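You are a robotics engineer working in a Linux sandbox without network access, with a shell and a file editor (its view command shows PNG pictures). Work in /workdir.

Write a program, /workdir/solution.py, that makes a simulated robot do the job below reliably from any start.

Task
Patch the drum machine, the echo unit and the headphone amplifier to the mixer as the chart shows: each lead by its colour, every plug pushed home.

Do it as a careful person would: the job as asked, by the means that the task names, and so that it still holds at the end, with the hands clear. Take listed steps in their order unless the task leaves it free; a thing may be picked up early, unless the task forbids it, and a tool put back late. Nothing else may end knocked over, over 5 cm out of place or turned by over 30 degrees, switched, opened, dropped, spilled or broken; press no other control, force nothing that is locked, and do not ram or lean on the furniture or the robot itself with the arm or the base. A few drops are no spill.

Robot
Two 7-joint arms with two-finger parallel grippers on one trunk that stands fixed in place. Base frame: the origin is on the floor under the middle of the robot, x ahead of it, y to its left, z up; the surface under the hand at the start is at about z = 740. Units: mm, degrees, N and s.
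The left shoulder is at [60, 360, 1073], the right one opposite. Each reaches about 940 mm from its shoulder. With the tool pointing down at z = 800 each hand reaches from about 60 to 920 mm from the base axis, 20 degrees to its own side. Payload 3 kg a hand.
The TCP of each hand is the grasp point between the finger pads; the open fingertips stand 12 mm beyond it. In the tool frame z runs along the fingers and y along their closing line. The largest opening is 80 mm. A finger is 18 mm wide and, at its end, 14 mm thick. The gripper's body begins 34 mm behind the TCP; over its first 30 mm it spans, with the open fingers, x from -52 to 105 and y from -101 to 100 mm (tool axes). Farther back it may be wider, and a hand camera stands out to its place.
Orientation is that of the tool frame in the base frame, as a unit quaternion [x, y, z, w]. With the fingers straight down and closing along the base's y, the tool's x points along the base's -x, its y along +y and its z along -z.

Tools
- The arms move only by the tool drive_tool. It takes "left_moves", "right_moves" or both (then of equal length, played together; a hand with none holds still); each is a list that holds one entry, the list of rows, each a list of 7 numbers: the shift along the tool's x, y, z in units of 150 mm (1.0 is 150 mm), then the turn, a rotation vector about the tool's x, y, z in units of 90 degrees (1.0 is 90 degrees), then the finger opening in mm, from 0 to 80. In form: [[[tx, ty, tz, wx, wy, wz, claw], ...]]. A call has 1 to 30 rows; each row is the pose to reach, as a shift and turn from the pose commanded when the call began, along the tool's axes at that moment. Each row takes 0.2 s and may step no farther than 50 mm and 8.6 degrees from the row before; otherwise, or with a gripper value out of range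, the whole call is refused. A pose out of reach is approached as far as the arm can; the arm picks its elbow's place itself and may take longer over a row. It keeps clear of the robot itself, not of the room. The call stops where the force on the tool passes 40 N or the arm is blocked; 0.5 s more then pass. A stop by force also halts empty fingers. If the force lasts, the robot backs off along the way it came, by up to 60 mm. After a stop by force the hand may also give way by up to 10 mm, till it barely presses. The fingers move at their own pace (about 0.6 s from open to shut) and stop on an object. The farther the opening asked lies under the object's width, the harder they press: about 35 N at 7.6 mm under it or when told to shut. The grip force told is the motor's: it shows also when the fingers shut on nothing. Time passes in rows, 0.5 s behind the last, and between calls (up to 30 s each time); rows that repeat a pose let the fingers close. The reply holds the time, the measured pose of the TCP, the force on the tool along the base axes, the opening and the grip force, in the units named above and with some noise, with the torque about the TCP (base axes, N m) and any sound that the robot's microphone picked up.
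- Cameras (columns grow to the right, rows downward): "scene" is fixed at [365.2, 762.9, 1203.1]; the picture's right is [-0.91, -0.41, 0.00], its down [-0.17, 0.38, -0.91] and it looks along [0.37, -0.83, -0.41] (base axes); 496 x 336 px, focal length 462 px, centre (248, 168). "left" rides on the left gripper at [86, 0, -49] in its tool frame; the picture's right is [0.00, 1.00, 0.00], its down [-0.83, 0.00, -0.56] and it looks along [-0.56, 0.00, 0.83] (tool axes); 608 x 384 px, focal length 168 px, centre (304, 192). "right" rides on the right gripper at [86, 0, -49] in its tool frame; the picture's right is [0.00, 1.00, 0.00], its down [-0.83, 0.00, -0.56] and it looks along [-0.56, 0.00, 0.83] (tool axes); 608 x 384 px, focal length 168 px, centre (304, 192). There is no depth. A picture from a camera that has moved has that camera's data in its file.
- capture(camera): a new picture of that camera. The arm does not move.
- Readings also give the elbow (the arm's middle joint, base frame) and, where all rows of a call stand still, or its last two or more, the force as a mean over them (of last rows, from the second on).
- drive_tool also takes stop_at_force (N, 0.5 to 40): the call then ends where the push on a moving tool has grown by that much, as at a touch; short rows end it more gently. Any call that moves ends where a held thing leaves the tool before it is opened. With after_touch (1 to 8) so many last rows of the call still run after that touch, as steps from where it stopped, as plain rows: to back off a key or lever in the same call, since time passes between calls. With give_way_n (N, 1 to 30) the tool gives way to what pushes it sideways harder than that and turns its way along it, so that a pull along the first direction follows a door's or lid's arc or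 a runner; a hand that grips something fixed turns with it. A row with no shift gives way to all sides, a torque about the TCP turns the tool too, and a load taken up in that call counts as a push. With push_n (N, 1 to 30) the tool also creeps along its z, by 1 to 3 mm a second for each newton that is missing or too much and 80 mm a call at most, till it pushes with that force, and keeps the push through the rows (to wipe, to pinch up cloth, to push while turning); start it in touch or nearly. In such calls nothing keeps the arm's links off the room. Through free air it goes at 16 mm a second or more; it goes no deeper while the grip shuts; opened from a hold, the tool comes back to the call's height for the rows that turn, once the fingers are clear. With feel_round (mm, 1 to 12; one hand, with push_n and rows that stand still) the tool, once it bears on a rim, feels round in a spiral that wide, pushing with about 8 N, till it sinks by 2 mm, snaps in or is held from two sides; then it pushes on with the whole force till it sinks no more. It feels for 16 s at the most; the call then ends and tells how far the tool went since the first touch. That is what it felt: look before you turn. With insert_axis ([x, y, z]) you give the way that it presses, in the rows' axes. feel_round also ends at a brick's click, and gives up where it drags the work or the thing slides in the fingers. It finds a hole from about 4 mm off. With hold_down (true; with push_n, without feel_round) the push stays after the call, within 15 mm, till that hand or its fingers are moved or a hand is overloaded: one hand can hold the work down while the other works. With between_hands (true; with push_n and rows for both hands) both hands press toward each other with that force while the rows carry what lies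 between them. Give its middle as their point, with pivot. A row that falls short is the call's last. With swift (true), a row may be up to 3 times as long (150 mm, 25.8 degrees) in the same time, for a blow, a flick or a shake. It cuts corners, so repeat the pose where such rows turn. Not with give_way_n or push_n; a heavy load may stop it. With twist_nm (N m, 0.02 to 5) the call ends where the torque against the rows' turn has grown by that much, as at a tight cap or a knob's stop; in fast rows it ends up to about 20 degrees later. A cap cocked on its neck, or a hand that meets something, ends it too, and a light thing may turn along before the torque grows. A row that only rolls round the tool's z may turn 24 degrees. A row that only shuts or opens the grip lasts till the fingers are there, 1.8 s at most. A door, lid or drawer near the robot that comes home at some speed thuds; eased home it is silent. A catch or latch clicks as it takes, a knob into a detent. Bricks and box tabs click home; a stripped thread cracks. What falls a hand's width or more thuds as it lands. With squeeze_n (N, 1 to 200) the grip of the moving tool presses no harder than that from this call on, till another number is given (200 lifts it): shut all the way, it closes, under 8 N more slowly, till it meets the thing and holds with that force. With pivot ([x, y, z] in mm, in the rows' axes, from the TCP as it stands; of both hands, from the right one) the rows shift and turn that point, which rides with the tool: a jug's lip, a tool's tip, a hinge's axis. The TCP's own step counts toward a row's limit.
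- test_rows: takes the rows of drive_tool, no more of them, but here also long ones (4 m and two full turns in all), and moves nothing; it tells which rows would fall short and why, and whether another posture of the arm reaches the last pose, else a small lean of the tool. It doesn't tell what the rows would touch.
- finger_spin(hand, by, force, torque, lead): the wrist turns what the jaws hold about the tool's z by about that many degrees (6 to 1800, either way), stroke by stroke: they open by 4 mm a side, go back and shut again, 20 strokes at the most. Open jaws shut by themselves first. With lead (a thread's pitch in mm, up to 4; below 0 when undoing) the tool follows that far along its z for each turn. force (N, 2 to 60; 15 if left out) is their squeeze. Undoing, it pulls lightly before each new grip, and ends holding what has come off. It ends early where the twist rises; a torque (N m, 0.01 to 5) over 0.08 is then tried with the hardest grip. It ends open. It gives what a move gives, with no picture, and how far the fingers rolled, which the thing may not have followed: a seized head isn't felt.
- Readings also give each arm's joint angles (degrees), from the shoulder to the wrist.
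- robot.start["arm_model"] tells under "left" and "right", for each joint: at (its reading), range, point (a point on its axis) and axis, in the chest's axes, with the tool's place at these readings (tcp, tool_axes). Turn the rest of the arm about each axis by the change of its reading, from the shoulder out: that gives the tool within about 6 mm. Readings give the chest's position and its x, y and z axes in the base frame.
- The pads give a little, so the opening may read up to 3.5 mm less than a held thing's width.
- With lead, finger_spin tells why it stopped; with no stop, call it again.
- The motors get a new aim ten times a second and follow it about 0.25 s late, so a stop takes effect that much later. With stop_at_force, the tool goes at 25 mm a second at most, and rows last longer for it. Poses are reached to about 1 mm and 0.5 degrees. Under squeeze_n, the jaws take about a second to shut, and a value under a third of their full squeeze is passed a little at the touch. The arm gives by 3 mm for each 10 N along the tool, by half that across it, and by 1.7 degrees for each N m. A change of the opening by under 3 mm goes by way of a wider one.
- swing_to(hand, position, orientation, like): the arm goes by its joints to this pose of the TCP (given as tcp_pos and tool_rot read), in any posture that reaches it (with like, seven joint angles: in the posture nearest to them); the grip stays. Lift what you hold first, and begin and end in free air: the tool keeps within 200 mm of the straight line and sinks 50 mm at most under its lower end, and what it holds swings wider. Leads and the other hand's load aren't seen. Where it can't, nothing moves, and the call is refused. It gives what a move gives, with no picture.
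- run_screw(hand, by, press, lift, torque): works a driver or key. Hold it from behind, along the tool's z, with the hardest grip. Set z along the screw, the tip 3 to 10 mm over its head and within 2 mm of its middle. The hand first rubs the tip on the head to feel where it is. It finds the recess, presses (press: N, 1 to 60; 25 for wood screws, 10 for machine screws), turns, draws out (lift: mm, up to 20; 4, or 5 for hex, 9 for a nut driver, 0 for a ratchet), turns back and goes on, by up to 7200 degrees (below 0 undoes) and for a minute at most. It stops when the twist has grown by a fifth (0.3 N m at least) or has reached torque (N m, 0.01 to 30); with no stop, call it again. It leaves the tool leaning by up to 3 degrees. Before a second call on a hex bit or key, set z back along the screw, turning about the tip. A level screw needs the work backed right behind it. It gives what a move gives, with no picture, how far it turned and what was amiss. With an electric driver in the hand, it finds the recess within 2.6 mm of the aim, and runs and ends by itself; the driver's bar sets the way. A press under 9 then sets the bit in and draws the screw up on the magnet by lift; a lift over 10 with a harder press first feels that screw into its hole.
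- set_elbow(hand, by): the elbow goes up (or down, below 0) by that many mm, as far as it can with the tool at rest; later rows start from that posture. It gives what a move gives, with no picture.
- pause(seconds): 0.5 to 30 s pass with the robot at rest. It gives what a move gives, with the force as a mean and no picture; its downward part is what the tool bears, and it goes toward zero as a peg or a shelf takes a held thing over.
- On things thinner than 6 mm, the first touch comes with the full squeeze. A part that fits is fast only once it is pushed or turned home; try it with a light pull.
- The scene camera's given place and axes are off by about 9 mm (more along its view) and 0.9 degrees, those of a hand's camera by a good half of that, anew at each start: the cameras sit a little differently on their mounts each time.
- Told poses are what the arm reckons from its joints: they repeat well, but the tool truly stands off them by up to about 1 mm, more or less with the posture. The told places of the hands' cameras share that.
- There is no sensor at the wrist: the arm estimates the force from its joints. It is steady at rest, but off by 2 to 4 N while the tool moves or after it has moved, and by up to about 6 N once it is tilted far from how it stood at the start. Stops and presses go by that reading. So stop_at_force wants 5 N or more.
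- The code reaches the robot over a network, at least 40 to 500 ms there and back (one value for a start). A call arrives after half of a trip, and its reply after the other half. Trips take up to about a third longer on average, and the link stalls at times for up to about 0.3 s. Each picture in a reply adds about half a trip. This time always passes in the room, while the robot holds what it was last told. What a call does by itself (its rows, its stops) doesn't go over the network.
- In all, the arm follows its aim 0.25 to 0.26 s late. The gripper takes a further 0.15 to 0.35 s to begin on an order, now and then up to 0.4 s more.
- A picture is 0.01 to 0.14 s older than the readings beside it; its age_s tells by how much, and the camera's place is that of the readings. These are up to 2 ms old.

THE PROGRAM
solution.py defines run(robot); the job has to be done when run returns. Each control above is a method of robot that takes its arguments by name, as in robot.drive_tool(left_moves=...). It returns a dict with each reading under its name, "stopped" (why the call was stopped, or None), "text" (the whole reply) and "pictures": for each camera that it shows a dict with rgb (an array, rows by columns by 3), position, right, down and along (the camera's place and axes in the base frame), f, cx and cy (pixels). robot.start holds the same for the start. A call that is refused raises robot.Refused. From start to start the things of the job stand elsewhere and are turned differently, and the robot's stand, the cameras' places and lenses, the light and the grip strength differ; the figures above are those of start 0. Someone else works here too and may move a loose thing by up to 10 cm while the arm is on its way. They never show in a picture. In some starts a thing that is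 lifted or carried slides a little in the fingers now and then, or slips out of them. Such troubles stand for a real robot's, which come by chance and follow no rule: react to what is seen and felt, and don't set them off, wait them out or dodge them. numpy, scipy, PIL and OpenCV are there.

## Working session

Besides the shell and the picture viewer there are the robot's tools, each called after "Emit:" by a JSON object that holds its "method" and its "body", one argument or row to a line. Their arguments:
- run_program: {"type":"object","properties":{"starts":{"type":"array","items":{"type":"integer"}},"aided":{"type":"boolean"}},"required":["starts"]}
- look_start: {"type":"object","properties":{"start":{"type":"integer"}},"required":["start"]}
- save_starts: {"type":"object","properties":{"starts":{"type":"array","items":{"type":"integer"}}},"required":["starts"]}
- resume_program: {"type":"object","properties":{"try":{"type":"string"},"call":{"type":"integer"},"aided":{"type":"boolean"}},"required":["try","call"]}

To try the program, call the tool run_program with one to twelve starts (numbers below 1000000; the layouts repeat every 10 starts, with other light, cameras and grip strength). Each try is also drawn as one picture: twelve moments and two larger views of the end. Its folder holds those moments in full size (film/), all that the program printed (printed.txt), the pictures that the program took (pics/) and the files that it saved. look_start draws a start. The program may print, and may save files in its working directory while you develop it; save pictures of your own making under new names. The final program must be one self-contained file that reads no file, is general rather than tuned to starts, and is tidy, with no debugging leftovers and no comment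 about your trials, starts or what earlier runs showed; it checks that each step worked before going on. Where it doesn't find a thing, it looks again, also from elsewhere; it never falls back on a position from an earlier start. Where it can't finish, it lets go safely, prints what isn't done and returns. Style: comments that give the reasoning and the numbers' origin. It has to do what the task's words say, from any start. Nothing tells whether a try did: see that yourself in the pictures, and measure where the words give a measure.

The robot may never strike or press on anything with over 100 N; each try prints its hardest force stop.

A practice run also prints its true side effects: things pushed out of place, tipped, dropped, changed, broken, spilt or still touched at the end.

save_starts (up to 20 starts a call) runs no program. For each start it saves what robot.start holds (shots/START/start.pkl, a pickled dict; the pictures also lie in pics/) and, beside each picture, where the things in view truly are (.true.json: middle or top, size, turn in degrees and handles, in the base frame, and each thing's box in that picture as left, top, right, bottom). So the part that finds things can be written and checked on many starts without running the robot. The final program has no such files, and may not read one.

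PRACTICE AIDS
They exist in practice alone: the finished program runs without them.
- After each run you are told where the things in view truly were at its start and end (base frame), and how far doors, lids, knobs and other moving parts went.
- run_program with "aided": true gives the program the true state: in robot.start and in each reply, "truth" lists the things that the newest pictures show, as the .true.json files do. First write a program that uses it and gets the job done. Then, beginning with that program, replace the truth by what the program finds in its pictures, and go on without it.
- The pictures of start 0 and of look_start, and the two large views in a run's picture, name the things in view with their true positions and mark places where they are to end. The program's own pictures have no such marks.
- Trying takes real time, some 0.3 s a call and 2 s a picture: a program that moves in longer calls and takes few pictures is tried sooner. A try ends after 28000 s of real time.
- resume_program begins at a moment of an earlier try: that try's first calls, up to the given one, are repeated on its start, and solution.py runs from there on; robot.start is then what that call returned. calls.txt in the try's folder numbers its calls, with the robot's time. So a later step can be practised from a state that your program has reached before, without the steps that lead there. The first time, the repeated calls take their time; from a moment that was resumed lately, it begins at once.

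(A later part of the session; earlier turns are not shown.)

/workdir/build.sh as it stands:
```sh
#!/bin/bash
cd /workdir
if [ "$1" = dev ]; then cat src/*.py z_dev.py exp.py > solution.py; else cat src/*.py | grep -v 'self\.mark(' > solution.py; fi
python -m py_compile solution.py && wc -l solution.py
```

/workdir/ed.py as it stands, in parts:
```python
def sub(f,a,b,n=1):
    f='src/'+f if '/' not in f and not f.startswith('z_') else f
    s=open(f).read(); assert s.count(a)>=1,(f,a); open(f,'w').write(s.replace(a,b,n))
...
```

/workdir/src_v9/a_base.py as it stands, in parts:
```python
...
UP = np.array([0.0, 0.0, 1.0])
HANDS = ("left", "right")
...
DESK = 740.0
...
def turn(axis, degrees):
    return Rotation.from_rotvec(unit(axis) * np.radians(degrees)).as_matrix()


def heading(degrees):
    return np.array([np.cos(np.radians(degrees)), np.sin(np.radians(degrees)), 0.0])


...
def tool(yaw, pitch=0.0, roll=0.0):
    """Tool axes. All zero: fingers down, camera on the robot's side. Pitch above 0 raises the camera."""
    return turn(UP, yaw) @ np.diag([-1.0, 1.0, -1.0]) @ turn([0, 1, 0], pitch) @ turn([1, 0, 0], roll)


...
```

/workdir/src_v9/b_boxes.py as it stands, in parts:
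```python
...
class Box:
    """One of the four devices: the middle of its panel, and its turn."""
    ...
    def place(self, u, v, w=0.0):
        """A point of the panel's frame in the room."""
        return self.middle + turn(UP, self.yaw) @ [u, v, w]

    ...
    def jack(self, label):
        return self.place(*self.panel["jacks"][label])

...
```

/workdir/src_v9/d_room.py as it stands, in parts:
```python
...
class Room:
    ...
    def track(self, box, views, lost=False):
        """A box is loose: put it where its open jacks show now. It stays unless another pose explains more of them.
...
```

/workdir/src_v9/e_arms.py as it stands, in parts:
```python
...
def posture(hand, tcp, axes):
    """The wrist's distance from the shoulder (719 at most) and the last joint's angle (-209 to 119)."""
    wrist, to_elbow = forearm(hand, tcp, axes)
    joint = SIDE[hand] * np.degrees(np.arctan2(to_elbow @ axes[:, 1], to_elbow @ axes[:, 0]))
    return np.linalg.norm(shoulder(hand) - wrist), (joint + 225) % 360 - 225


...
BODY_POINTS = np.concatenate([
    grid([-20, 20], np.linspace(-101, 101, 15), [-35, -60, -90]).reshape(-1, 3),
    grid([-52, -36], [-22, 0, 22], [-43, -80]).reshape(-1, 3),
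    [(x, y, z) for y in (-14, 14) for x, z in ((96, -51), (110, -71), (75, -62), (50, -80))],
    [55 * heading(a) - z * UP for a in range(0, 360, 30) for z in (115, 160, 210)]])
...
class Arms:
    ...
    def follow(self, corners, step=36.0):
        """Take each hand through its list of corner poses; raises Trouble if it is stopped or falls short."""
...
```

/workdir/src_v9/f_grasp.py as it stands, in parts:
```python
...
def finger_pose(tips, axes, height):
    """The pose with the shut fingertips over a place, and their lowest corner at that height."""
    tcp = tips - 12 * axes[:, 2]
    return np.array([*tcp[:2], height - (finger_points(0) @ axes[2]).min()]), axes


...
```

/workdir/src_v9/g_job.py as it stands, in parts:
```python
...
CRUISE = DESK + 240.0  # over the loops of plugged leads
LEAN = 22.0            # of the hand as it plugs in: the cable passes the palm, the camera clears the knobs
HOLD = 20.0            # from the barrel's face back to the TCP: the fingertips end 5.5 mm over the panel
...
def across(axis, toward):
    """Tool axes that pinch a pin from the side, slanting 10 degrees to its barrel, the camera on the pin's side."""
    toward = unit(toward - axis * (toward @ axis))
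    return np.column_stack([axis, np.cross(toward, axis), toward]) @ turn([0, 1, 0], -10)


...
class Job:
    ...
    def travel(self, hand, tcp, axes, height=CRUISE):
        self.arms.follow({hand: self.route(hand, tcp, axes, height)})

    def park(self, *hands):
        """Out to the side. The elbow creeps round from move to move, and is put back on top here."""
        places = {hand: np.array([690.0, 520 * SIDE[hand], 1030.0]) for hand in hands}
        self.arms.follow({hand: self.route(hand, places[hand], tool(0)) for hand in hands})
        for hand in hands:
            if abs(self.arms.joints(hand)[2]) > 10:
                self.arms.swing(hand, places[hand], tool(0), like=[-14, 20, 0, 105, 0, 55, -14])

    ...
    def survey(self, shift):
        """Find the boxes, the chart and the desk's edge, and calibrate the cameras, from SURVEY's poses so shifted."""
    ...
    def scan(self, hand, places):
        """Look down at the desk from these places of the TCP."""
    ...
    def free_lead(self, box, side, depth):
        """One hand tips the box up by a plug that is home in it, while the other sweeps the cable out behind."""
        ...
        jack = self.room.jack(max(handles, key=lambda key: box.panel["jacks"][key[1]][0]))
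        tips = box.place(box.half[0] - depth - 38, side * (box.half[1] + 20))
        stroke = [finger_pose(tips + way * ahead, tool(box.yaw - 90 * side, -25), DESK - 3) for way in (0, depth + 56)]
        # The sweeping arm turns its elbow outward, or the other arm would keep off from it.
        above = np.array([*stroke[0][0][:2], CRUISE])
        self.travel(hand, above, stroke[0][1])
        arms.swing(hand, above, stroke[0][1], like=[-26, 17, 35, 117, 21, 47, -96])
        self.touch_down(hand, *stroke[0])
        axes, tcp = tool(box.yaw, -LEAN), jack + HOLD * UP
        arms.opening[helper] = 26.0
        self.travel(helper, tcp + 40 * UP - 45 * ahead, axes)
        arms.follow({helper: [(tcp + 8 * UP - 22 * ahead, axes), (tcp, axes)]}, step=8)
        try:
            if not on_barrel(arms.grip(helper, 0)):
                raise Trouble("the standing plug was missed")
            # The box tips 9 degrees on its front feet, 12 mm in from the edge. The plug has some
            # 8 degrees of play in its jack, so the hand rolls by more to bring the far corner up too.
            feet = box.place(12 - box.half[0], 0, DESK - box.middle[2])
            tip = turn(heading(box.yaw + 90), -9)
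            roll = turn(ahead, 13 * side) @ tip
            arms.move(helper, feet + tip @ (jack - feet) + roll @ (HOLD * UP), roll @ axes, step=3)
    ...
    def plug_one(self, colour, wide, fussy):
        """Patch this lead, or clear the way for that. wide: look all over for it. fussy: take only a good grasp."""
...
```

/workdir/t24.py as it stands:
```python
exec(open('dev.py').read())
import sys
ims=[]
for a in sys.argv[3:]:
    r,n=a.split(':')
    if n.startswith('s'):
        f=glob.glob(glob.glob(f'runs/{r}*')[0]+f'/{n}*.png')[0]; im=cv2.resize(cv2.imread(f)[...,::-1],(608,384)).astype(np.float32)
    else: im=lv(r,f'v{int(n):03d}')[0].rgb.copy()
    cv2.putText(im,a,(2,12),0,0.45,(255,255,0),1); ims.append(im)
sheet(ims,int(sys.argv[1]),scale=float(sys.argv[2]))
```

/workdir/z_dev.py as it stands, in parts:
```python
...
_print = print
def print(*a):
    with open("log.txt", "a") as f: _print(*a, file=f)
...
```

View /workdir/v/a.png

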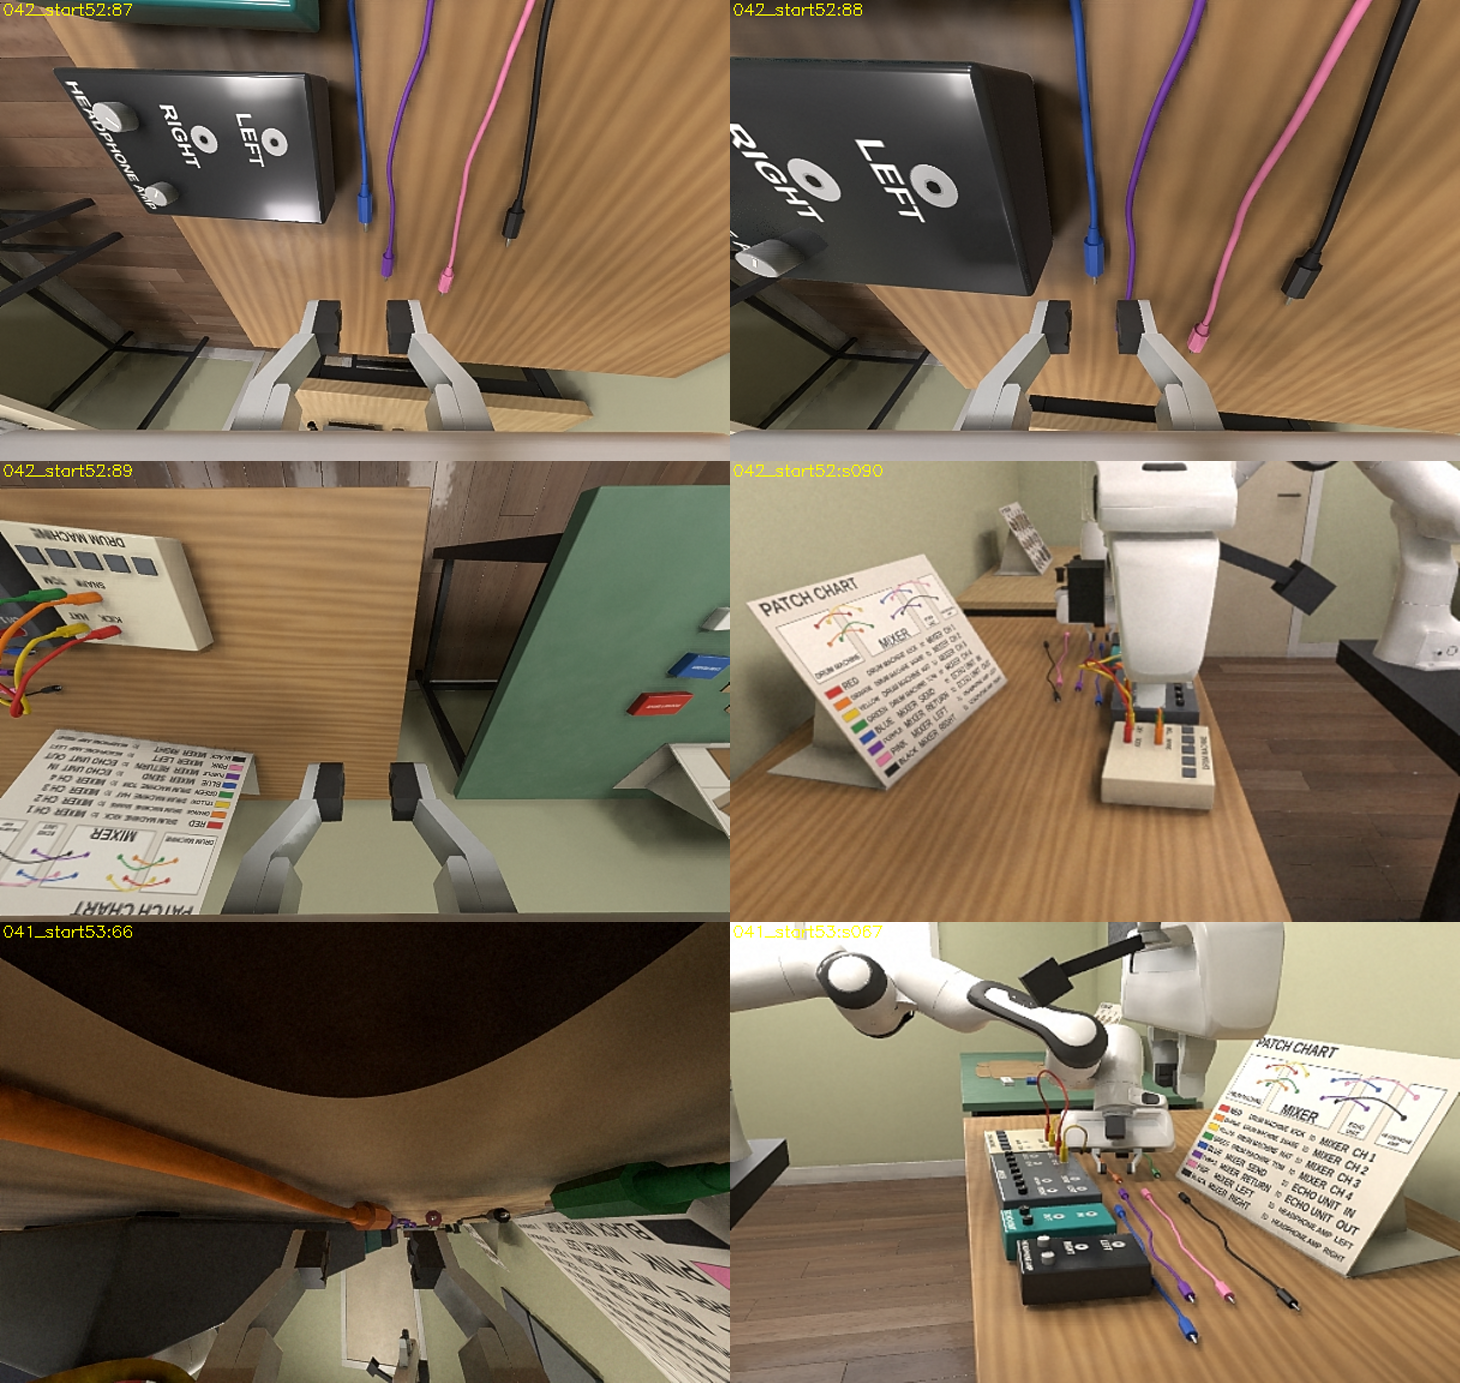

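```bash
cd /workdir; grep -h free_lead runs/0[34]*/log.txt | sort | uniq -c; cat mkres.py; cat mk2.py
```

```text
      2   free_lead drum machine 1 32.0
      1   free_lead drum machine 1 33.0
      2   free_lead drum machine 1 48.0
      2   free_lead drum machine 1 49.0
      1   free_lead headphone amp -1 46.0
# mkres.py run call 'code' -> exp.py that restores that state and runs code
import sys,pickle,glob
d=pickle.load(open(glob.glob(f'runs/{sys.argv[1]}*')[0]+f'/state{int(sys.argv[2]):04d}.pkl','rb'))
open('exp.py','w').write(f'''def run(robot):
    job = Job(robot); restore(job, {d!r}); saveroom(job); CALLS[0] = {int(sys.argv[2])}
'''+''.join('    '+l+'\n' for l in sys.argv[3].split('\n')))
# mk2.py 'run:statecall:time:setup' ... 'code' -> exp.py dispatching on the start's time
import sys,pickle,glob
out='def run(robot):\n    job = Job(robot); t0 = robot.start["t"]; arms = job.arms\n'
for a in sys.argv[1:-1]:
    r,c,t,setup=a.split(':',3)
    d=pickle.load(open(glob.glob(f'runs/{r}*')[0]+f'/state{int(c):04d}.pkl','rb'))
    out+=f'    if abs(t0 - {t}) < 3:\n        restore(job, {d!r}); CALLS[0] = {int(c)}; {setup or "pass"}\n'
out+='    saveroom(job)\n'+''.join('    '+l+'\n' for l in sys.argv[-1].split('\n'))
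open('exp.py','w').write(out)
```

```bash
cd /workdir && cat > t70.py <<'E'
exec(open('dev.py').read())
for (x,y,yaw) in [(659,136,-3),(654,223,3),(666,236,-4),(675,250,6),(675,250,-6),(634,76,0),(634,60,8)]:
    box=Box('drum machine',[x,y,785],yaw); jack=box.jack('HAT'); ahead=heading(yaw); side=1; out=[]
    for extra in (0,15,25):
        axes,tcp=tool(yaw+extra,-LEAN),jack+HOLD*UP
        feet=box.place(12-box.half[0],0,DESK-box.middle[2]); tip=turn(heading(yaw+90),-9); roll=turn(ahead,13*side)@tip
        out.append([round(posture('right',*p)[0]) for p in ((tcp+40*UP-45*ahead,axes),(tcp,axes),(feet+tip@(jack-feet)+roll@(HOLD*UP),roll@axes))])
    tips=box.place(box.half[0]-48-38,side*(box.half[1]+20))
    stroke=[finger_pose(tips+way*ahead,tool(yaw-90*side,-25),DESK-3) for way in (0,48+56)]
    print((x,y,yaw),out,[np.round(posture('left',*p)) for p in stroke])
E
python t70.py
```

```text
(659, 136, -3) [[599, 638, 593], [590, 630, 588], [586, 627, 586]] [array([ 521., -119.]), array([ 622., -109.])]
(654, 223, 3) [[654, 693, 647], [645, 685, 642], [641, 682, 640]] [array([ 498., -123.]), array([ 599., -113.])]
(666, 236, -4) [[672, 706, 660], [661, 696, 653], [656, 692, 650]] [array([ 533., -125.]), array([ 633., -115.])]
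(675, 250, 6) [[688, 728, 683], [680, 720, 678], [676, 718, 677]] [array([ 512., -121.]), array([ 613., -111.])]
(675, 250, -6) [[689, 722, 674], [677, 711, 667], [672, 706, 664]] [array([ 550., -126.]), array([ 649., -116.])]
(634, 76, 0) [[543, 585, 543], [536, 579, 539], [533, 577, 538]] [array([ 495., -117.]), array([ 594., -106.])]
(634, 60, 8) [[537, 583, 543], [532, 579, 541], [531, 578, 541]] [array([ 475., -114.]), array([ 570., -102.])]
```

```bash
cd /workdir && cat > e2.py <<'E'
from ed import sub,cut
G="src/g_job.py"
sub(G,'''        axes, tcp = tool(box.yaw, -LEAN), jack + HOLD * UP
        arms.opening[helper] = 26.0
        self.travel(helper, tcp + 40 * UP - 45 * ahead, axes)
        arms.follow({helper: [(tcp + 8 * UP - 22 * ahead, axes), (tcp, axes)]}, step=8)
''','''        # Turned toward its shoulder and leaning 5 degrees more, the lifting hand reaches up to 30 mm farther across.
        tcp = jack + HOLD * UP
        for turned, lean in ((0, LEAN), (20, LEAN), (30, LEAN + 5)):
            axes, onward = tool(box.yaw + side * turned, -lean), heading(box.yaw + side * turned)
            if in_reach(helper, tcp, axes):
                break
        arms.opening[helper] = 26.0
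        self.travel(helper, tcp + 40 * UP - 45 * onward, axes)
        arms.follow({helper: [(tcp + 8 * UP - 22 * onward, axes), (tcp, axes)]}, step=8)
''')
E
python e2.py; cat >> t70.py <<'E'
print()
for (x,y,yaw) in [(666,236,-4),(675,250,6),(675,250,-6),(680,265,6)]:
    box=Box('drum machine',[x,y,785],yaw); tcp=box.jack('HAT')+HOLD*UP
    print([ (round(posture('right',tcp,tool(yaw+t,-l))[0]), round((tcp+BODY_POINTS@tool(yaw+t,-l).T)[:,2].min()-785)) for t,l in ((0,22),(20,22),(30,27))])
E
python t70.py | tail -4
cat > exp.py <<'E'
MARKS = "trouble lifted shifted".split(); SCENES = "trouble lifted back".split()
_in_reach = in_reach
def run(robot):
    global in_reach
    job = Job(robot); job.survey((0, 0, 0)); job.park(*HANDS)
    job.plug_one("yellow", False, True)
    in_reach = lambda *a: False
    box = job.room.boxes["drum machine"]
    job.free_lead(box, 1, 45)
    in_reach = _in_reach
    old = np.append(box.middle, box.yaw)
    job.room.track(box, job.scan("left", [(660, box.middle[1], CRUISE)]))
    _print("moved", np.append(box.middle, box.yaw) - old)
E
./build.sh dev
```

```text
[(706, 31), (694, 31), (680, 22)]
[(728, 31), (719, 31), (707, 22)]
[(722, 31), (708, 31), (694, 22)]
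[(742, 31), (732, 31), (720, 22)]
1988 solution.py
```

Emit:
{"method": "run_program", "body": {
  "starts": [4],
  "aided": true
}}

```text
start 4: the program ran to its end; ended at 254 s after 145 calls; force stops 0; side effects: none; picture: runs/043_start4/film.png
truly, at the start (base frame, mm): red patch lead middle [758.0, 233.0, 743.0]; red jack plug middle [756.0, 402.0, 746.0], turned 179.0 degrees; red jack plug middle [761.0, 64.0, 746.0], turned 179.0 degrees; orange patch lead middle [796.0, 239.0, 743.0]; orange jack plug middle [796.0, 408.0, 746.0], turned 179.0 degrees; orange jack plug middle [796.0, 70.0, 746.0], turned 1.0 degrees; yellow patch lead middle [836.0, 221.0, 743.0]; yellow jack plug middle [842.0, 390.0, 746.0], turned 178.0 degrees; yellow jack plug middle [831.0, 52.0, 746.0], turned -1.0 degrees; green patch lead middle [901.0, 194.0, 743.0]; green jack plug middle [931.0, 360.0, 746.0], turned 173.0 degrees; green jack plug middle [872.0, 27.0, 746.0], turned 170.0 degrees; blue patch lead middle [758.0, -248.0, 744.0]; blue jack plug middle [764.0, -79.0, 746.0], turned 167.0 degrees; blue jack plug middle [762.0, -417.0, 746.0], turned -72.0 degrees; purple patch lead middle [790.0, -187.0, 743.0]
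truly, at the end (base frame, mm): red patch lead middle [768.0, 233.0, 743.0]; red jack plug middle [758.0, 401.0, 746.0], turned -158.0 degrees; red jack plug middle [761.0, 64.0, 746.0], turned -171.0 degrees; orange patch lead middle [796.0, 239.0, 743.0]; orange jack plug middle [796.0, 408.0, 746.0], turned 179.0 degrees; orange jack plug middle [796.0, 70.0, 746.0], turned 1.0 degrees; yellow patch lead middle [731.0, 124.0, 867.0]; yellow jack plug middle [707.0, 177.0, 797.0], turned -92.0 degrees; yellow jack plug middle [692.0, 45.0, 801.0], turned 136.0 degrees; green patch lead middle [901.0, 194.0, 743.0]; green jack plug middle [931.0, 360.0, 746.0], turned 173.0 degrees; green jack plug middle [872.0, 27.0, 746.0], turned 170.0 degrees; blue patch lead middle [758.0, -248.0, 744.0]; blue jack plug middle [764.0, -79.0, 746.0], turned 167.0 degrees; blue jack plug middle [762.0, -417.0, 746.0], turned -72.0 degrees; purple patch lead middle [790.0, -187.0, 743.0]
moved [-2.2  1.1 -0.  -0.2]
```

```bash
cd /workdir && tail -14 runs/043_start4/log.txt | cut -c1-260; ls runs/043_start4 | tail -14; ls runs/043_start4/*.png
```

```text
  aim left ('drum machine', 'HAT') [707.6 175.6 784.8]
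  push [ 0.3 -0.1  6.8] [1.4, -1.7, 1.1] stop  t=145 c=86
  push [-0.3 -1.4  4.6] [1.5, -0.5, 0.3] stop  t=153 c=87
  push [-0.3 -1.3  1.4] [0.6, -1.3, 1.3] stop SNAP t=156 c=88
  note shift -2
  swing right [-14.   19.7  -0.3  97.9   0.1  62.6 -14.4] None
  aim left ('mixer', 'CH 3') [708.1 175.7 784.8]
  push [ 1.2 -0.7  3.6] [1.1, -1.6, -0.2] stop  t=196 c=116
  push [ 1.3 -0.7 -1.9] [0.5, -1.2, 3.0] stop SNAP t=198 c=117
  free_lead drum machine 1 45
  swing left [ -33.1   18.3   30.5  112.6   19.2   56.  -107.5] None
  [v031_l_lifted t=227 c=129 w=0.0 F=[2.9, -0.8, -1.2] M=[-0.12, 0.09, -0.15] q3=25.1]
  [v032_r_lifted t=227 c=129 w=12.5 F=[5.9, -0.1, -3.4] M=[-0.6, 0.26, -0.26] q3=-3.8] (array([3.4, 0.5, 8.2]), -93.0, 10)
  [v033_l_shifted t=233 c=134 w=0.0 F=[-0.1, -0.9, 1.0] M=[0.01, -0.3, 0.03] q3=21.8]
v021_l_take.pkl
v022_l_take.pkl
v023_r_find_hanging.pkl
v024_r_find_hanging.pkl
v025_r_find_hanging.pkl
v026_l_aim.pkl
v027_l_aim.pkl
v028_l_hand_back.pkl
v029_l_aim.pkl
v030_l_aim.pkl
v031_l_lifted.pkl
v032_r_lifted.pkl
v033_l_shifted.pkl
v034_l_scan.pkl
runs/043_start4/film.png
runs/043_start4/s032_lifted.png
runs/043_start4/s033_back.png
```

```bash
cd /workdir && python t24.py 2 1.1 043_start4:31 043_start4:32 043_start4:s032 043_start4:34
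```

```text
(no output)
```

View /workdir/v/a.png

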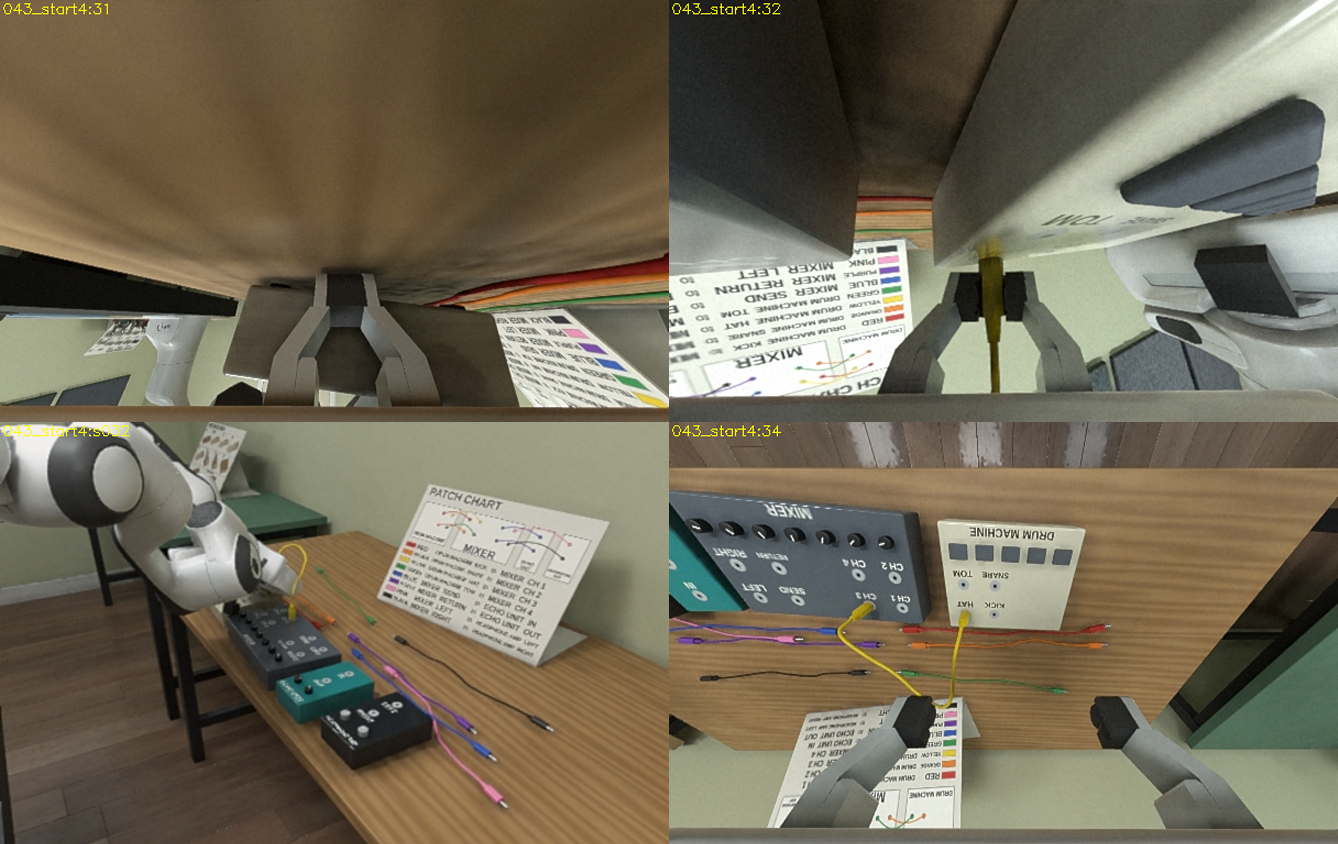

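```bash
cd /workdir && : > exp.py
./build.sh && rm -rf src_v10 && cp -r src src_v10 && grep -n "mark\|pickle\|open(" solution.py; grep -nE '^.{121,}$' solution.py; sed -n '/def push_home/,/def let_go/p' solution.py
```

```text
1851 solution.py
191:def shows_open(view, jack):
507:    """The plug's rough pose, by trying a few marks of its shape in many places and directions."""
515:    marks = np.array([(a, b, 1.0) for a in (-10, -3, 3, 10) for b in (-3.5, 3.5)]
521:    spots = marks[:, :1] * axes[:, None] + marks[:, 1:2] * unit(np.cross(UP, axes))[:, None]
525:    merit = shown[tuple(np.moveaxis(cells, -1, 0))] @ marks[:, 2] - 0.8 * np.abs(axes[:, 2])
566:        found = [view.sample(shown, middle + marks @ frame).mean() for marks in (inside, outside)]
667:    def in_the_open(self, plugs):
968:    plans = [choose_grasp(room, hand, plug, askew_grips) for plug in room.in_the_open(plugs)]
1419:            stroke = must and choose_stroke(room, taker, room.in_the_open(plugs))
1457:                            or not self.bring_in(colour, room.in_the_open(plugs), seen, later)):
1711:            if self.bring_in(colour, room.in_the_open(plugs) if plans else plugs, views, room, must=not in_the_open):
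1798:                if sum(shows_open(view, self.room.jack(key)) for view in views) > 1:
    def push_home(self, hand, hole, axes, off):
        """Lower the pin into the hole and push until the jack snaps, at about 10 N; False if it does not."""
        arms = self.arms

        def short():
            return arms.pose(hand)[0][2] - hole[2] - HOLD

        def snapped(reply):
            return "snap" in str(reply.get("heard"))

        arms.settle(hand, hole + self.offsets[hand] + off + (HOLD + PIN + 9) * UP, axes, 0.4)
        home = snapped(arms.feel(hand, -(short() + 4) * UP, 8))
        if not home and short() > 5:
            down = list(map(float, -UP @ axes))
            home = snapped(arms.drive({hand: [arms.pose(hand)] * 2}, push_n=16, feel_round=6, insert_axis=down))
            if not home and short() > 7:
                return False
        home = snapped(arms.feel(hand, -(max(short(), 0) + 14) * UP, 16)) or home
        if not home:
            # The fingertips may have met the panel first: take the barrel higher up.
            arms.grip(hand, 18)
            arms.move(hand, arms.pose(hand)[0] + 6 * UP, step=4)
            return on_barrel(arms.grip(hand, 0)) and snapped(arms.feel(hand, -20 * UP, 22))
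        # The two arms' small errors put each pin off the TCP in much the same way.
        self.offsets[hand] += np.clip((arms.pose(hand)[0] - hole - self.offsets[hand]) * [1, 1, 0], -2, 2) / 2
        return True

    def let_go(self, hand):
```

Emit:
{"method": "run_program", "body": {
  "starts": [75,56,77,48,80,61]
}}

```text
start 75: the program ran to its end; ended at 1655 s after 957 calls; force stops 0; side effects: none; picture: runs/044_start75/film.png
truly, at the start (base frame, mm): red patch lead middle [747.0, 113.0, 743.0]; red jack plug middle [740.0, 282.0, 746.0], turned -179.0 degrees; red jack plug middle [755.0, -55.0, 746.0], turned -179.0 degrees; orange patch lead middle [782.0, 63.0, 743.0]; orange jack plug middle [779.0, 232.0, 746.0], turned -180.0 degrees; orange jack plug middle [785.0, -106.0, 746.0], turned 2.0 degrees; yellow patch lead middle [828.0, 120.0, 743.0]; yellow jack plug middle [822.0, 289.0, 746.0], turned -179.0 degrees; yellow jack plug middle [835.0, -49.0, 746.0], turned 3.0 degrees; green patch lead middle [877.0, 42.0, 743.0]; green jack plug middle [913.0, 207.0, 746.0], turned 171.0 degrees; green jack plug middle [841.0, -123.0, 746.0], turned 167.0 degrees; blue patch lead middle [742.0, -374.0, 743.0]; blue jack plug middle [758.0, -205.0, 746.0], turned -6.0 degrees; blue jack plug middle [726.0, -542.0, 746.0], turned -27.0 degrees; purple patch lead middle [823.0, -275.0, 745.0]
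truly, at the end (base frame, mm): red patch lead middle [721.0, 27.0, 875.0]; red jack plug middle [688.0, 75.0, 796.0], turned -92.0 degrees; red jack plug middle [706.0, -53.0, 801.0], turned 133.0 degrees; orange patch lead middle [677.0, 30.0, 875.0]; orange jack plug middle [645.0, 76.0, 796.0], turned -92.0 degrees; orange jack plug middle [663.0, -51.0, 801.0], turned 133.0 degrees; yellow patch lead middle [730.0, -12.0, 860.0]; yellow jack plug middle [687.0, 33.0, 796.0], turned -92.0 degrees; yellow jack plug middle [704.0, -98.0, 801.0], turned 132.0 degrees; green patch lead middle [677.0, -17.0, 876.0]; green jack plug middle [644.0, 34.0, 796.0], turned -94.0 degrees; green jack plug middle [661.0, -96.0, 801.0], turned 132.0 degrees; blue patch lead middle [727.0, -276.0, 872.0]; blue jack plug middle [700.0, -193.0, 801.0], turned 40.0 degrees; blue jack plug middle [698.0, -338.0, 796.0], turned -92.0 degrees; purple patch lead middle [686.0, -279.0, 854.0]
All eight leads are patched.

start 56: the program ran to its end; ended at 1781 s after 888 calls; force stops 0; side effects: none; picture: runs/044_start56/film.png
truly, at the start (base frame, mm): red patch lead middle [765.0, 168.0, 743.0]; red jack plug middle [765.0, 337.0, 746.0], turned 178.0 degrees; red jack plug middle [766.0, -1.0, 746.0], turned 178.0 degrees; orange patch lead middle [783.0, 89.0, 743.0]; orange jack plug middle [792.0, 257.0, 746.0], turned 176.0 degrees; orange jack plug middle [773.0, -80.0, 746.0], turned -2.0 degrees; yellow patch lead middle [812.0, 189.0, 743.0]; yellow jack plug middle [807.0, 358.0, 746.0], turned -179.0 degrees; yellow jack plug middle [816.0, 20.0, 746.0], turned 3.0 degrees; green patch lead middle [874.0, 151.0, 743.0]; green jack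 plug middle [874.0, 320.0, 746.0], turned -177.0 degrees; green jack plug middle [873.0, -18.0, 746.0], turned 179.0 degrees; blue patch lead middle [770.0, -332.0, 744.0]; blue jack plug middle [769.0, -163.0, 746.0], turned 26.0 degrees; blue jack plug middle [777.0, -501.0, 746.0], turned -86.0 degrees; purple patch lead middle [800.0, -325.0, 743.0]
truly, at the end (base frame, mm): red patch lead middle [717.0, 67.0, 879.0]; red jack plug middle [699.0, 113.0, 796.0], turned -98.0 degrees; red jack plug middle [697.0, -7.0, 801.0], turned 140.0 degrees; orange patch lead middle [678.0, 71.0, 875.0]; orange jack plug middle [656.0, 119.0, 796.0], turned -97.0 degrees; orange jack plug middle [654.0, -8.0, 801.0], turned 137.0 degrees; yellow patch lead middle [721.0, 26.0, 873.0]; yellow jack plug middle [693.0, 72.0, 796.0], turned -97.0 degrees; yellow jack plug middle [698.0, -52.0, 801.0], turned 133.0 degrees; green patch lead middle [669.0, 18.0, 884.0]; green jack plug middle [651.0, 77.0, 796.0], turned -98.0 degrees; green jack plug middle [655.0, -53.0, 801.0], turned 144.0 degrees; blue patch lead middle [726.0, -229.0, 864.0]; blue jack plug middle [700.0, -147.0, 801.0], turned 44.0 degrees; blue jack plug middle [679.0, -284.0, 796.0], turned -86.0 degrees; purple patch lead middle [679.0, -237.0, 861.0]
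All eight leads are patched.

start 77: the program ran to its end; ended at 1719 s after 892 calls; force stops 0; side effects: none; picture: runs/044_start77/film.png
truly, at the start (base frame, mm): red patch lead middle [738.0, 54.0, 743.0]; red jack plug middle [725.0, 222.0, 746.0], turned -177.0 degrees; red jack plug middle [752.0, -114.0, 746.0], turned -177.0 degrees; orange patch lead middle [791.0, 72.0, 744.0]; orange jack plug middle [811.0, 237.0, 746.0], turned -126.0 degrees; orange jack plug middle [795.0, -97.0, 746.0], turned -3.0 degrees; yellow patch lead middle [846.0, 72.0, 743.0]; yellow jack plug middle [848.0, 241.0, 746.0], turned 179.0 degrees; yellow jack plug middle [845.0, -97.0, 746.0], turned 1.0 degrees; green patch lead middle [791.0, 141.0, 743.0]; green jack plug middle [770.0, 308.0, 746.0], turned -54.0 degrees; green jack plug middle [817.0, -25.0, 746.0], turned -148.0 degrees; blue patch lead middle [728.0, -418.0, 743.0]; blue jack plug middle [736.0, -249.0, 746.0], turned -3.0 degrees; blue jack plug middle [721.0, -586.0, 746.0], turned -24.0 degrees; purple patch lead middle [787.0, -401.0, 743.0]
truly, at the end (base frame, mm): red patch lead middle [715.0, 21.0, 873.0]; red jack plug middle [691.0, 62.0, 796.0], turned -86.0 degrees; red jack plug middle [685.0, -55.0, 801.0], turned 133.0 degrees; orange patch lead middle [679.0, 25.0, 859.0]; orange jack plug middle [648.0, 60.0, 796.0], turned -87.0 degrees; orange jack plug middle [642.0, -55.0, 801.0], turned 134.0 degrees; yellow patch lead middle [721.0, -22.0, 866.0]; yellow jack plug middle [693.0, 20.0, 796.0], turned -90.0 degrees; yellow jack plug middle [685.0, -100.0, 801.0], turned 137.0 degrees; green patch lead middle [657.0, -38.0, 887.0]; green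 jack plug middle [650.0, 18.0, 796.0], turned -87.0 degrees; green jack plug middle [642.0, -100.0, 801.0], turned 138.0 degrees; blue patch lead middle [721.0, -278.0, 862.0]; blue jack plug middle [685.0, -195.0, 801.0], turned 37.0 degrees; blue jack plug middle [685.0, -340.0, 796.0], turned -89.0 degrees; purple patch lead middle [672.0, -281.0, 866.0]
All eight leads are patched.

start 48: the program ran to its end; ended at 1691 s after 881 calls; force stops 0; side effects: none; picture: runs/044_start48/film.png
truly, at the start (base frame, mm): red patch lead middle [730.0, 147.0, 743.0]; red jack plug middle [717.0, 316.0, 746.0], turned -166.0 degrees; red jack plug middle [742.0, -21.0, 746.0], turned 6.0 degrees; orange patch lead middle [807.0, 110.0, 744.0]; orange jack plug middle [804.0, 279.0, 746.0], turned -89.0 degrees; orange jack plug middle [811.0, -59.0, 746.0], turned -165.0 degrees; yellow patch lead middle [808.0, 192.0, 743.0]; yellow jack plug middle [785.0, 360.0, 746.0], turned -171.0 degrees; yellow jack plug middle [831.0, 25.0, 746.0], turned -41.0 degrees; green patch lead middle [855.0, 102.0, 743.0]; green jack plug middle [855.0, 271.0, 746.0], turned -177.0 degrees; green jack plug middle [855.0, -67.0, 746.0], turned 180.0 degrees; blue patch lead middle [746.0, -341.0, 743.0]; blue jack plug middle [763.0, -173.0, 746.0], turned -6.0 degrees; blue jack plug middle [728.0, -509.0, 746.0], turned -28.0 degrees; purple patch lead middle [793.0, -382.0, 743.0]
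truly, at the end (base frame, mm): red patch lead middle [703.0, 71.0, 878.0]; red jack plug middle [683.0, 114.0, 796.0], turned -96.0 degrees; red jack plug middle [685.0, -5.0, 801.0], turned 141.0 degrees; orange patch lead middle [663.0, 72.0, 877.0]; orange jack plug middle [640.0, 117.0, 796.0], turned -97.0 degrees; orange jack plug middle [642.0, -5.0, 801.0], turned 139.0 degrees; yellow patch lead middle [708.0, 28.0, 872.0]; yellow jack plug middle [679.0, 72.0, 796.0], turned -95.0 degrees; yellow jack plug middle [685.0, -50.0, 801.0], turned 139.0 degrees; green patch lead middle [656.0, 19.0, 884.0]; green jack plug middle [636.0, 75.0, 796.0], turned -96.0 degrees; green jack plug middle [642.0, -50.0, 801.0], turned 137.0 degrees; blue patch lead middle [728.0, -217.0, 876.0]; blue jack plug middle [685.0, -145.0, 801.0], turned 45.0 degrees; blue jack plug middle [719.0, -282.0, 796.0], turned -87.0 degrees; purple patch lead middle [690.0, -224.0, 865.0]
All eight leads are patched.

start 80: the program ran to its end; ended at 1536 s after 879 calls; force stops 1, the hardest at 40 N; side effects: none; picture: runs/044_start80/film.png
truly, at the start (base frame, mm): red patch lead middle [716.0, 115.0, 743.0]; red jack plug middle [669.0, 277.0, 747.0], turned 109.0 degrees; red jack plug middle [763.0, -48.0, 746.0], turned -1.0 degrees; orange patch lead middle [800.0, 170.0, 743.0]; orange jack plug middle [803.0, 338.0, 746.0], turned 178.0 degrees; orange jack plug middle [797.0, 1.0, 746.0], turned 0.0 degrees; yellow patch lead middle [871.0, 89.0, 745.0]; yellow jack plug middle [928.0, 249.0, 746.0], turned 165.0 degrees; yellow jack plug middle [811.0, -69.0, 746.0], turned -19.0 degrees; green patch lead middle [870.0, 126.0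, 743.0]; green jack plug middle [871.0, 293.0, 746.0], turned -21.0 degrees; green jack plug middle [860.0, -39.0, 746.0], turned -47.0 degrees; blue patch lead middle [767.0, -347.0, 744.0]; blue jack plug middle [749.0, -179.0, 746.0], turned -178.0 degrees; blue jack plug middle [783.0, -515.0, 746.0], turned -6.0 degrees; purple patch lead middle [766.0, -368.0, 743.0]
truly, at the end (base frame, mm): red patch lead middle [721.0, 66.0, 875.0]; red jack plug middle [701.0, 115.0, 796.0], turned -95.0 degrees; red jack plug middle [693.0, -10.0, 801.0], turned 134.0 degrees; orange patch lead middle [678.0, 70.0, 875.0]; orange jack plug middle [659.0, 118.0, 796.0], turned -96.0 degrees; orange jack plug middle [650.0, -8.0, 801.0], turned 135.0 degrees; yellow patch lead middle [724.0, 24.0, 870.0]; yellow jack plug middle [698.0, 73.0, 798.0], turned -95.0 degrees; yellow jack plug middle [690.0, -55.0, 801.0], turned 130.0 degrees; green patch lead middle [677.0, 22.0, 875.0]; green jack plug middle [655.0, 76.0, 796.0], turned -95.0 degrees; green jack plug middle [648.0, -53.0, 801.0], turned 135.0 degrees; blue patch lead middle [731.0, -228.0, 862.0]; blue jack plug middle [685.0, -150.0, 801.0], turned 30.0 degrees; blue jack plug middle [707.0, -292.0, 796.0], turned -94.0 degrees; purple patch lead middle [685.0, -229.0, 858.0]
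All eight leads are patched.

start 61: the program ran to its end; ended at 2197 s after 1081 calls; force stops 0; side effects: none; picture: runs/044_start61/film.png
truly, at the start (base frame, mm): red jack plug middle [673.0, 257.0, 747.0], turned 104.0 degrees; red jack plug middle [742.0, -74.0, 746.0], turned 22.0 degrees; orange patch lead middle [751.0, 181.0, 743.0]; orange jack plug middle [721.0, 348.0, 746.0], turned -171.0 degrees; orange jack plug middle [781.0, 15.0, 746.0], turned 30.0 degrees; yellow patch lead middle [791.0, 172.0, 743.0]; yellow jack plug middle [759.0, 338.0, 746.0], turned -170.0 degrees; yellow jack plug middle [823.0, 6.0, 746.0], turned 12.0 degrees; green patch lead middle [870.0, 151.0, 743.0]; green jack plug middle [878.0, 320.0, 746.0], turned -179.0 degrees; green jack plug middle [862.0, -17.0, 746.0], turned 177.0 degrees; blue patch lead middle [757.0, -365.0, 743.0]; blue jack plug middle [749.0, -196.0, 746.0], turned 2.0 degrees; blue jack plug middle [765.0, -534.0, 746.0], turned -19.0 degrees; purple patch lead middle [806.0, -343.0, 743.0]; purple jack plug middle [810.0, -174.0, 746.0], turned 15.0 degrees
truly, at the end (base frame, mm): red patch lead middle [676.0, 49.0, 836.0]; red jack plug middle [695.0, 106.0, 796.0], turned -179.0 degrees; red jack plug middle [685.0, -5.0, 801.0], turned -136.0 degrees; orange patch lead middle [626.0, 55.0, 842.0]; orange jack plug middle [652.0, 105.0, 796.0], turned 89.0 degrees; orange jack plug middle [642.0, -5.0, 801.0], turned -89.0 degrees; yellow patch lead middle [719.0, 24.0, 871.0]; yellow jack plug middle [695.0, 64.0, 796.0], turned -89.0 degrees; yellow jack plug middle [685.0, -50.0, 801.0], turned 131.0 degrees; green patch lead middle [680.0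, 8.0, 845.0]; green jack plug middle [653.0, 64.0, 796.0], turned -90.0 degrees; green jack plug middle [642.0, -50.0, 801.0], turned 134.0 degrees; blue patch lead middle [728.0, -226.0, 858.0]; blue jack plug middle [685.0, -145.0, 801.0], turned 45.0 degrees; blue jack plug middle [694.0, -292.0, 796.0], turned -89.0 degrees; purple patch lead middle [679.0, -233.0, 855.0]
red lead: another lead lies across the red plug
red lead: the plug slipped out
orange lead: the hanging orange plug is not in sight
orange lead: the hanging orange plug is not in sight
orange lead: the hanging orange plug is not in sight
orange lead: the lower orange plug was not caught
All eight leads are patched.
```

```bash
cd /workdir; ls runs/044_start80 runs/044_start80/film; ls runs/044_start80/pics | sed -n 1,12p; ls runs/044_start80/pics | wc -l; grep -v "drive_tool$\|capture$" runs/044_start80/calls.txt | head -20; grep -n "" runs/044_start80/calls.txt | sed -n 140,200p | cut -d: -f2- | tr '\n' ';' | sed 's/ s drive_tool/d/g; s/ s capture/C/g'
```

```text
runs/044_start80:
calls.txt
film
film.png
pics
printed.txt
solution.py

runs/044_start80/film:
00_0s.png
01_57s.png
02_98s.png
03_172s.png
04_242s.png
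05_386s.png
06_535s.png
07_777s.png
08_911s.png
09_1122s.png
10_1312s.png
11_1536s.png
000_left.json
000_left.png
000_right.json
000_right.png
000_scene.json
000_scene.png
002_left.json
002_left.png
003_right.json
003_right.png
006_left.json
006_left.png
318
142 236.8 s swing_to
165 281.6 s swing_to
260 463.6 s swing_to
359 636.4 s swing_to
453 804.0 s swing_to
470 832.4 s swing_to
566 996.0 s swing_to
662 1163.4 s swing_to
754 1329.3 s swing_to
846 1488.9 s swing_to
861 1511.8 s swing_to
140 231.1d;141 234.5d;142 236.8 s swing_to;143 241.9d;144 242.8d;145 242.8C;146 244.4d;147 244.5C;148 245.5d;149 246.2d;150 249.4d;151 256.9d;152 258.7d;153 260.2d;154 261.6d;155 263.3d;156 267.9d;157 267.9C;158 269.8d;159 269.8C;160 271.8d;161 271.9C;162 273.8d;163 273.9C;164 280.2d;165 281.6 s swing_to;166 284.8d;167 288.5d;168 293.9d;169 296.3d;170 297.9d;171 299.8d;172 300.6d;173 301.6d;174 302.9d;175 307.6d;176 309.2d;177 311.1d;178 312.6d;179 314.0d;180 315.7d;181 320.1d;182 321.6d;183 326.2d;184 326.2C;185 328.8d;186 328.9C;187 330.7d;188 330.8C;189 332.7d;190 332.8C;191 340.1d;192 340.2C;193 341.2d;194 341.2C;195 344.3d;196 345.5d;197 347.7d;198 349.2d;199 350.2d;200 355.3d;
```

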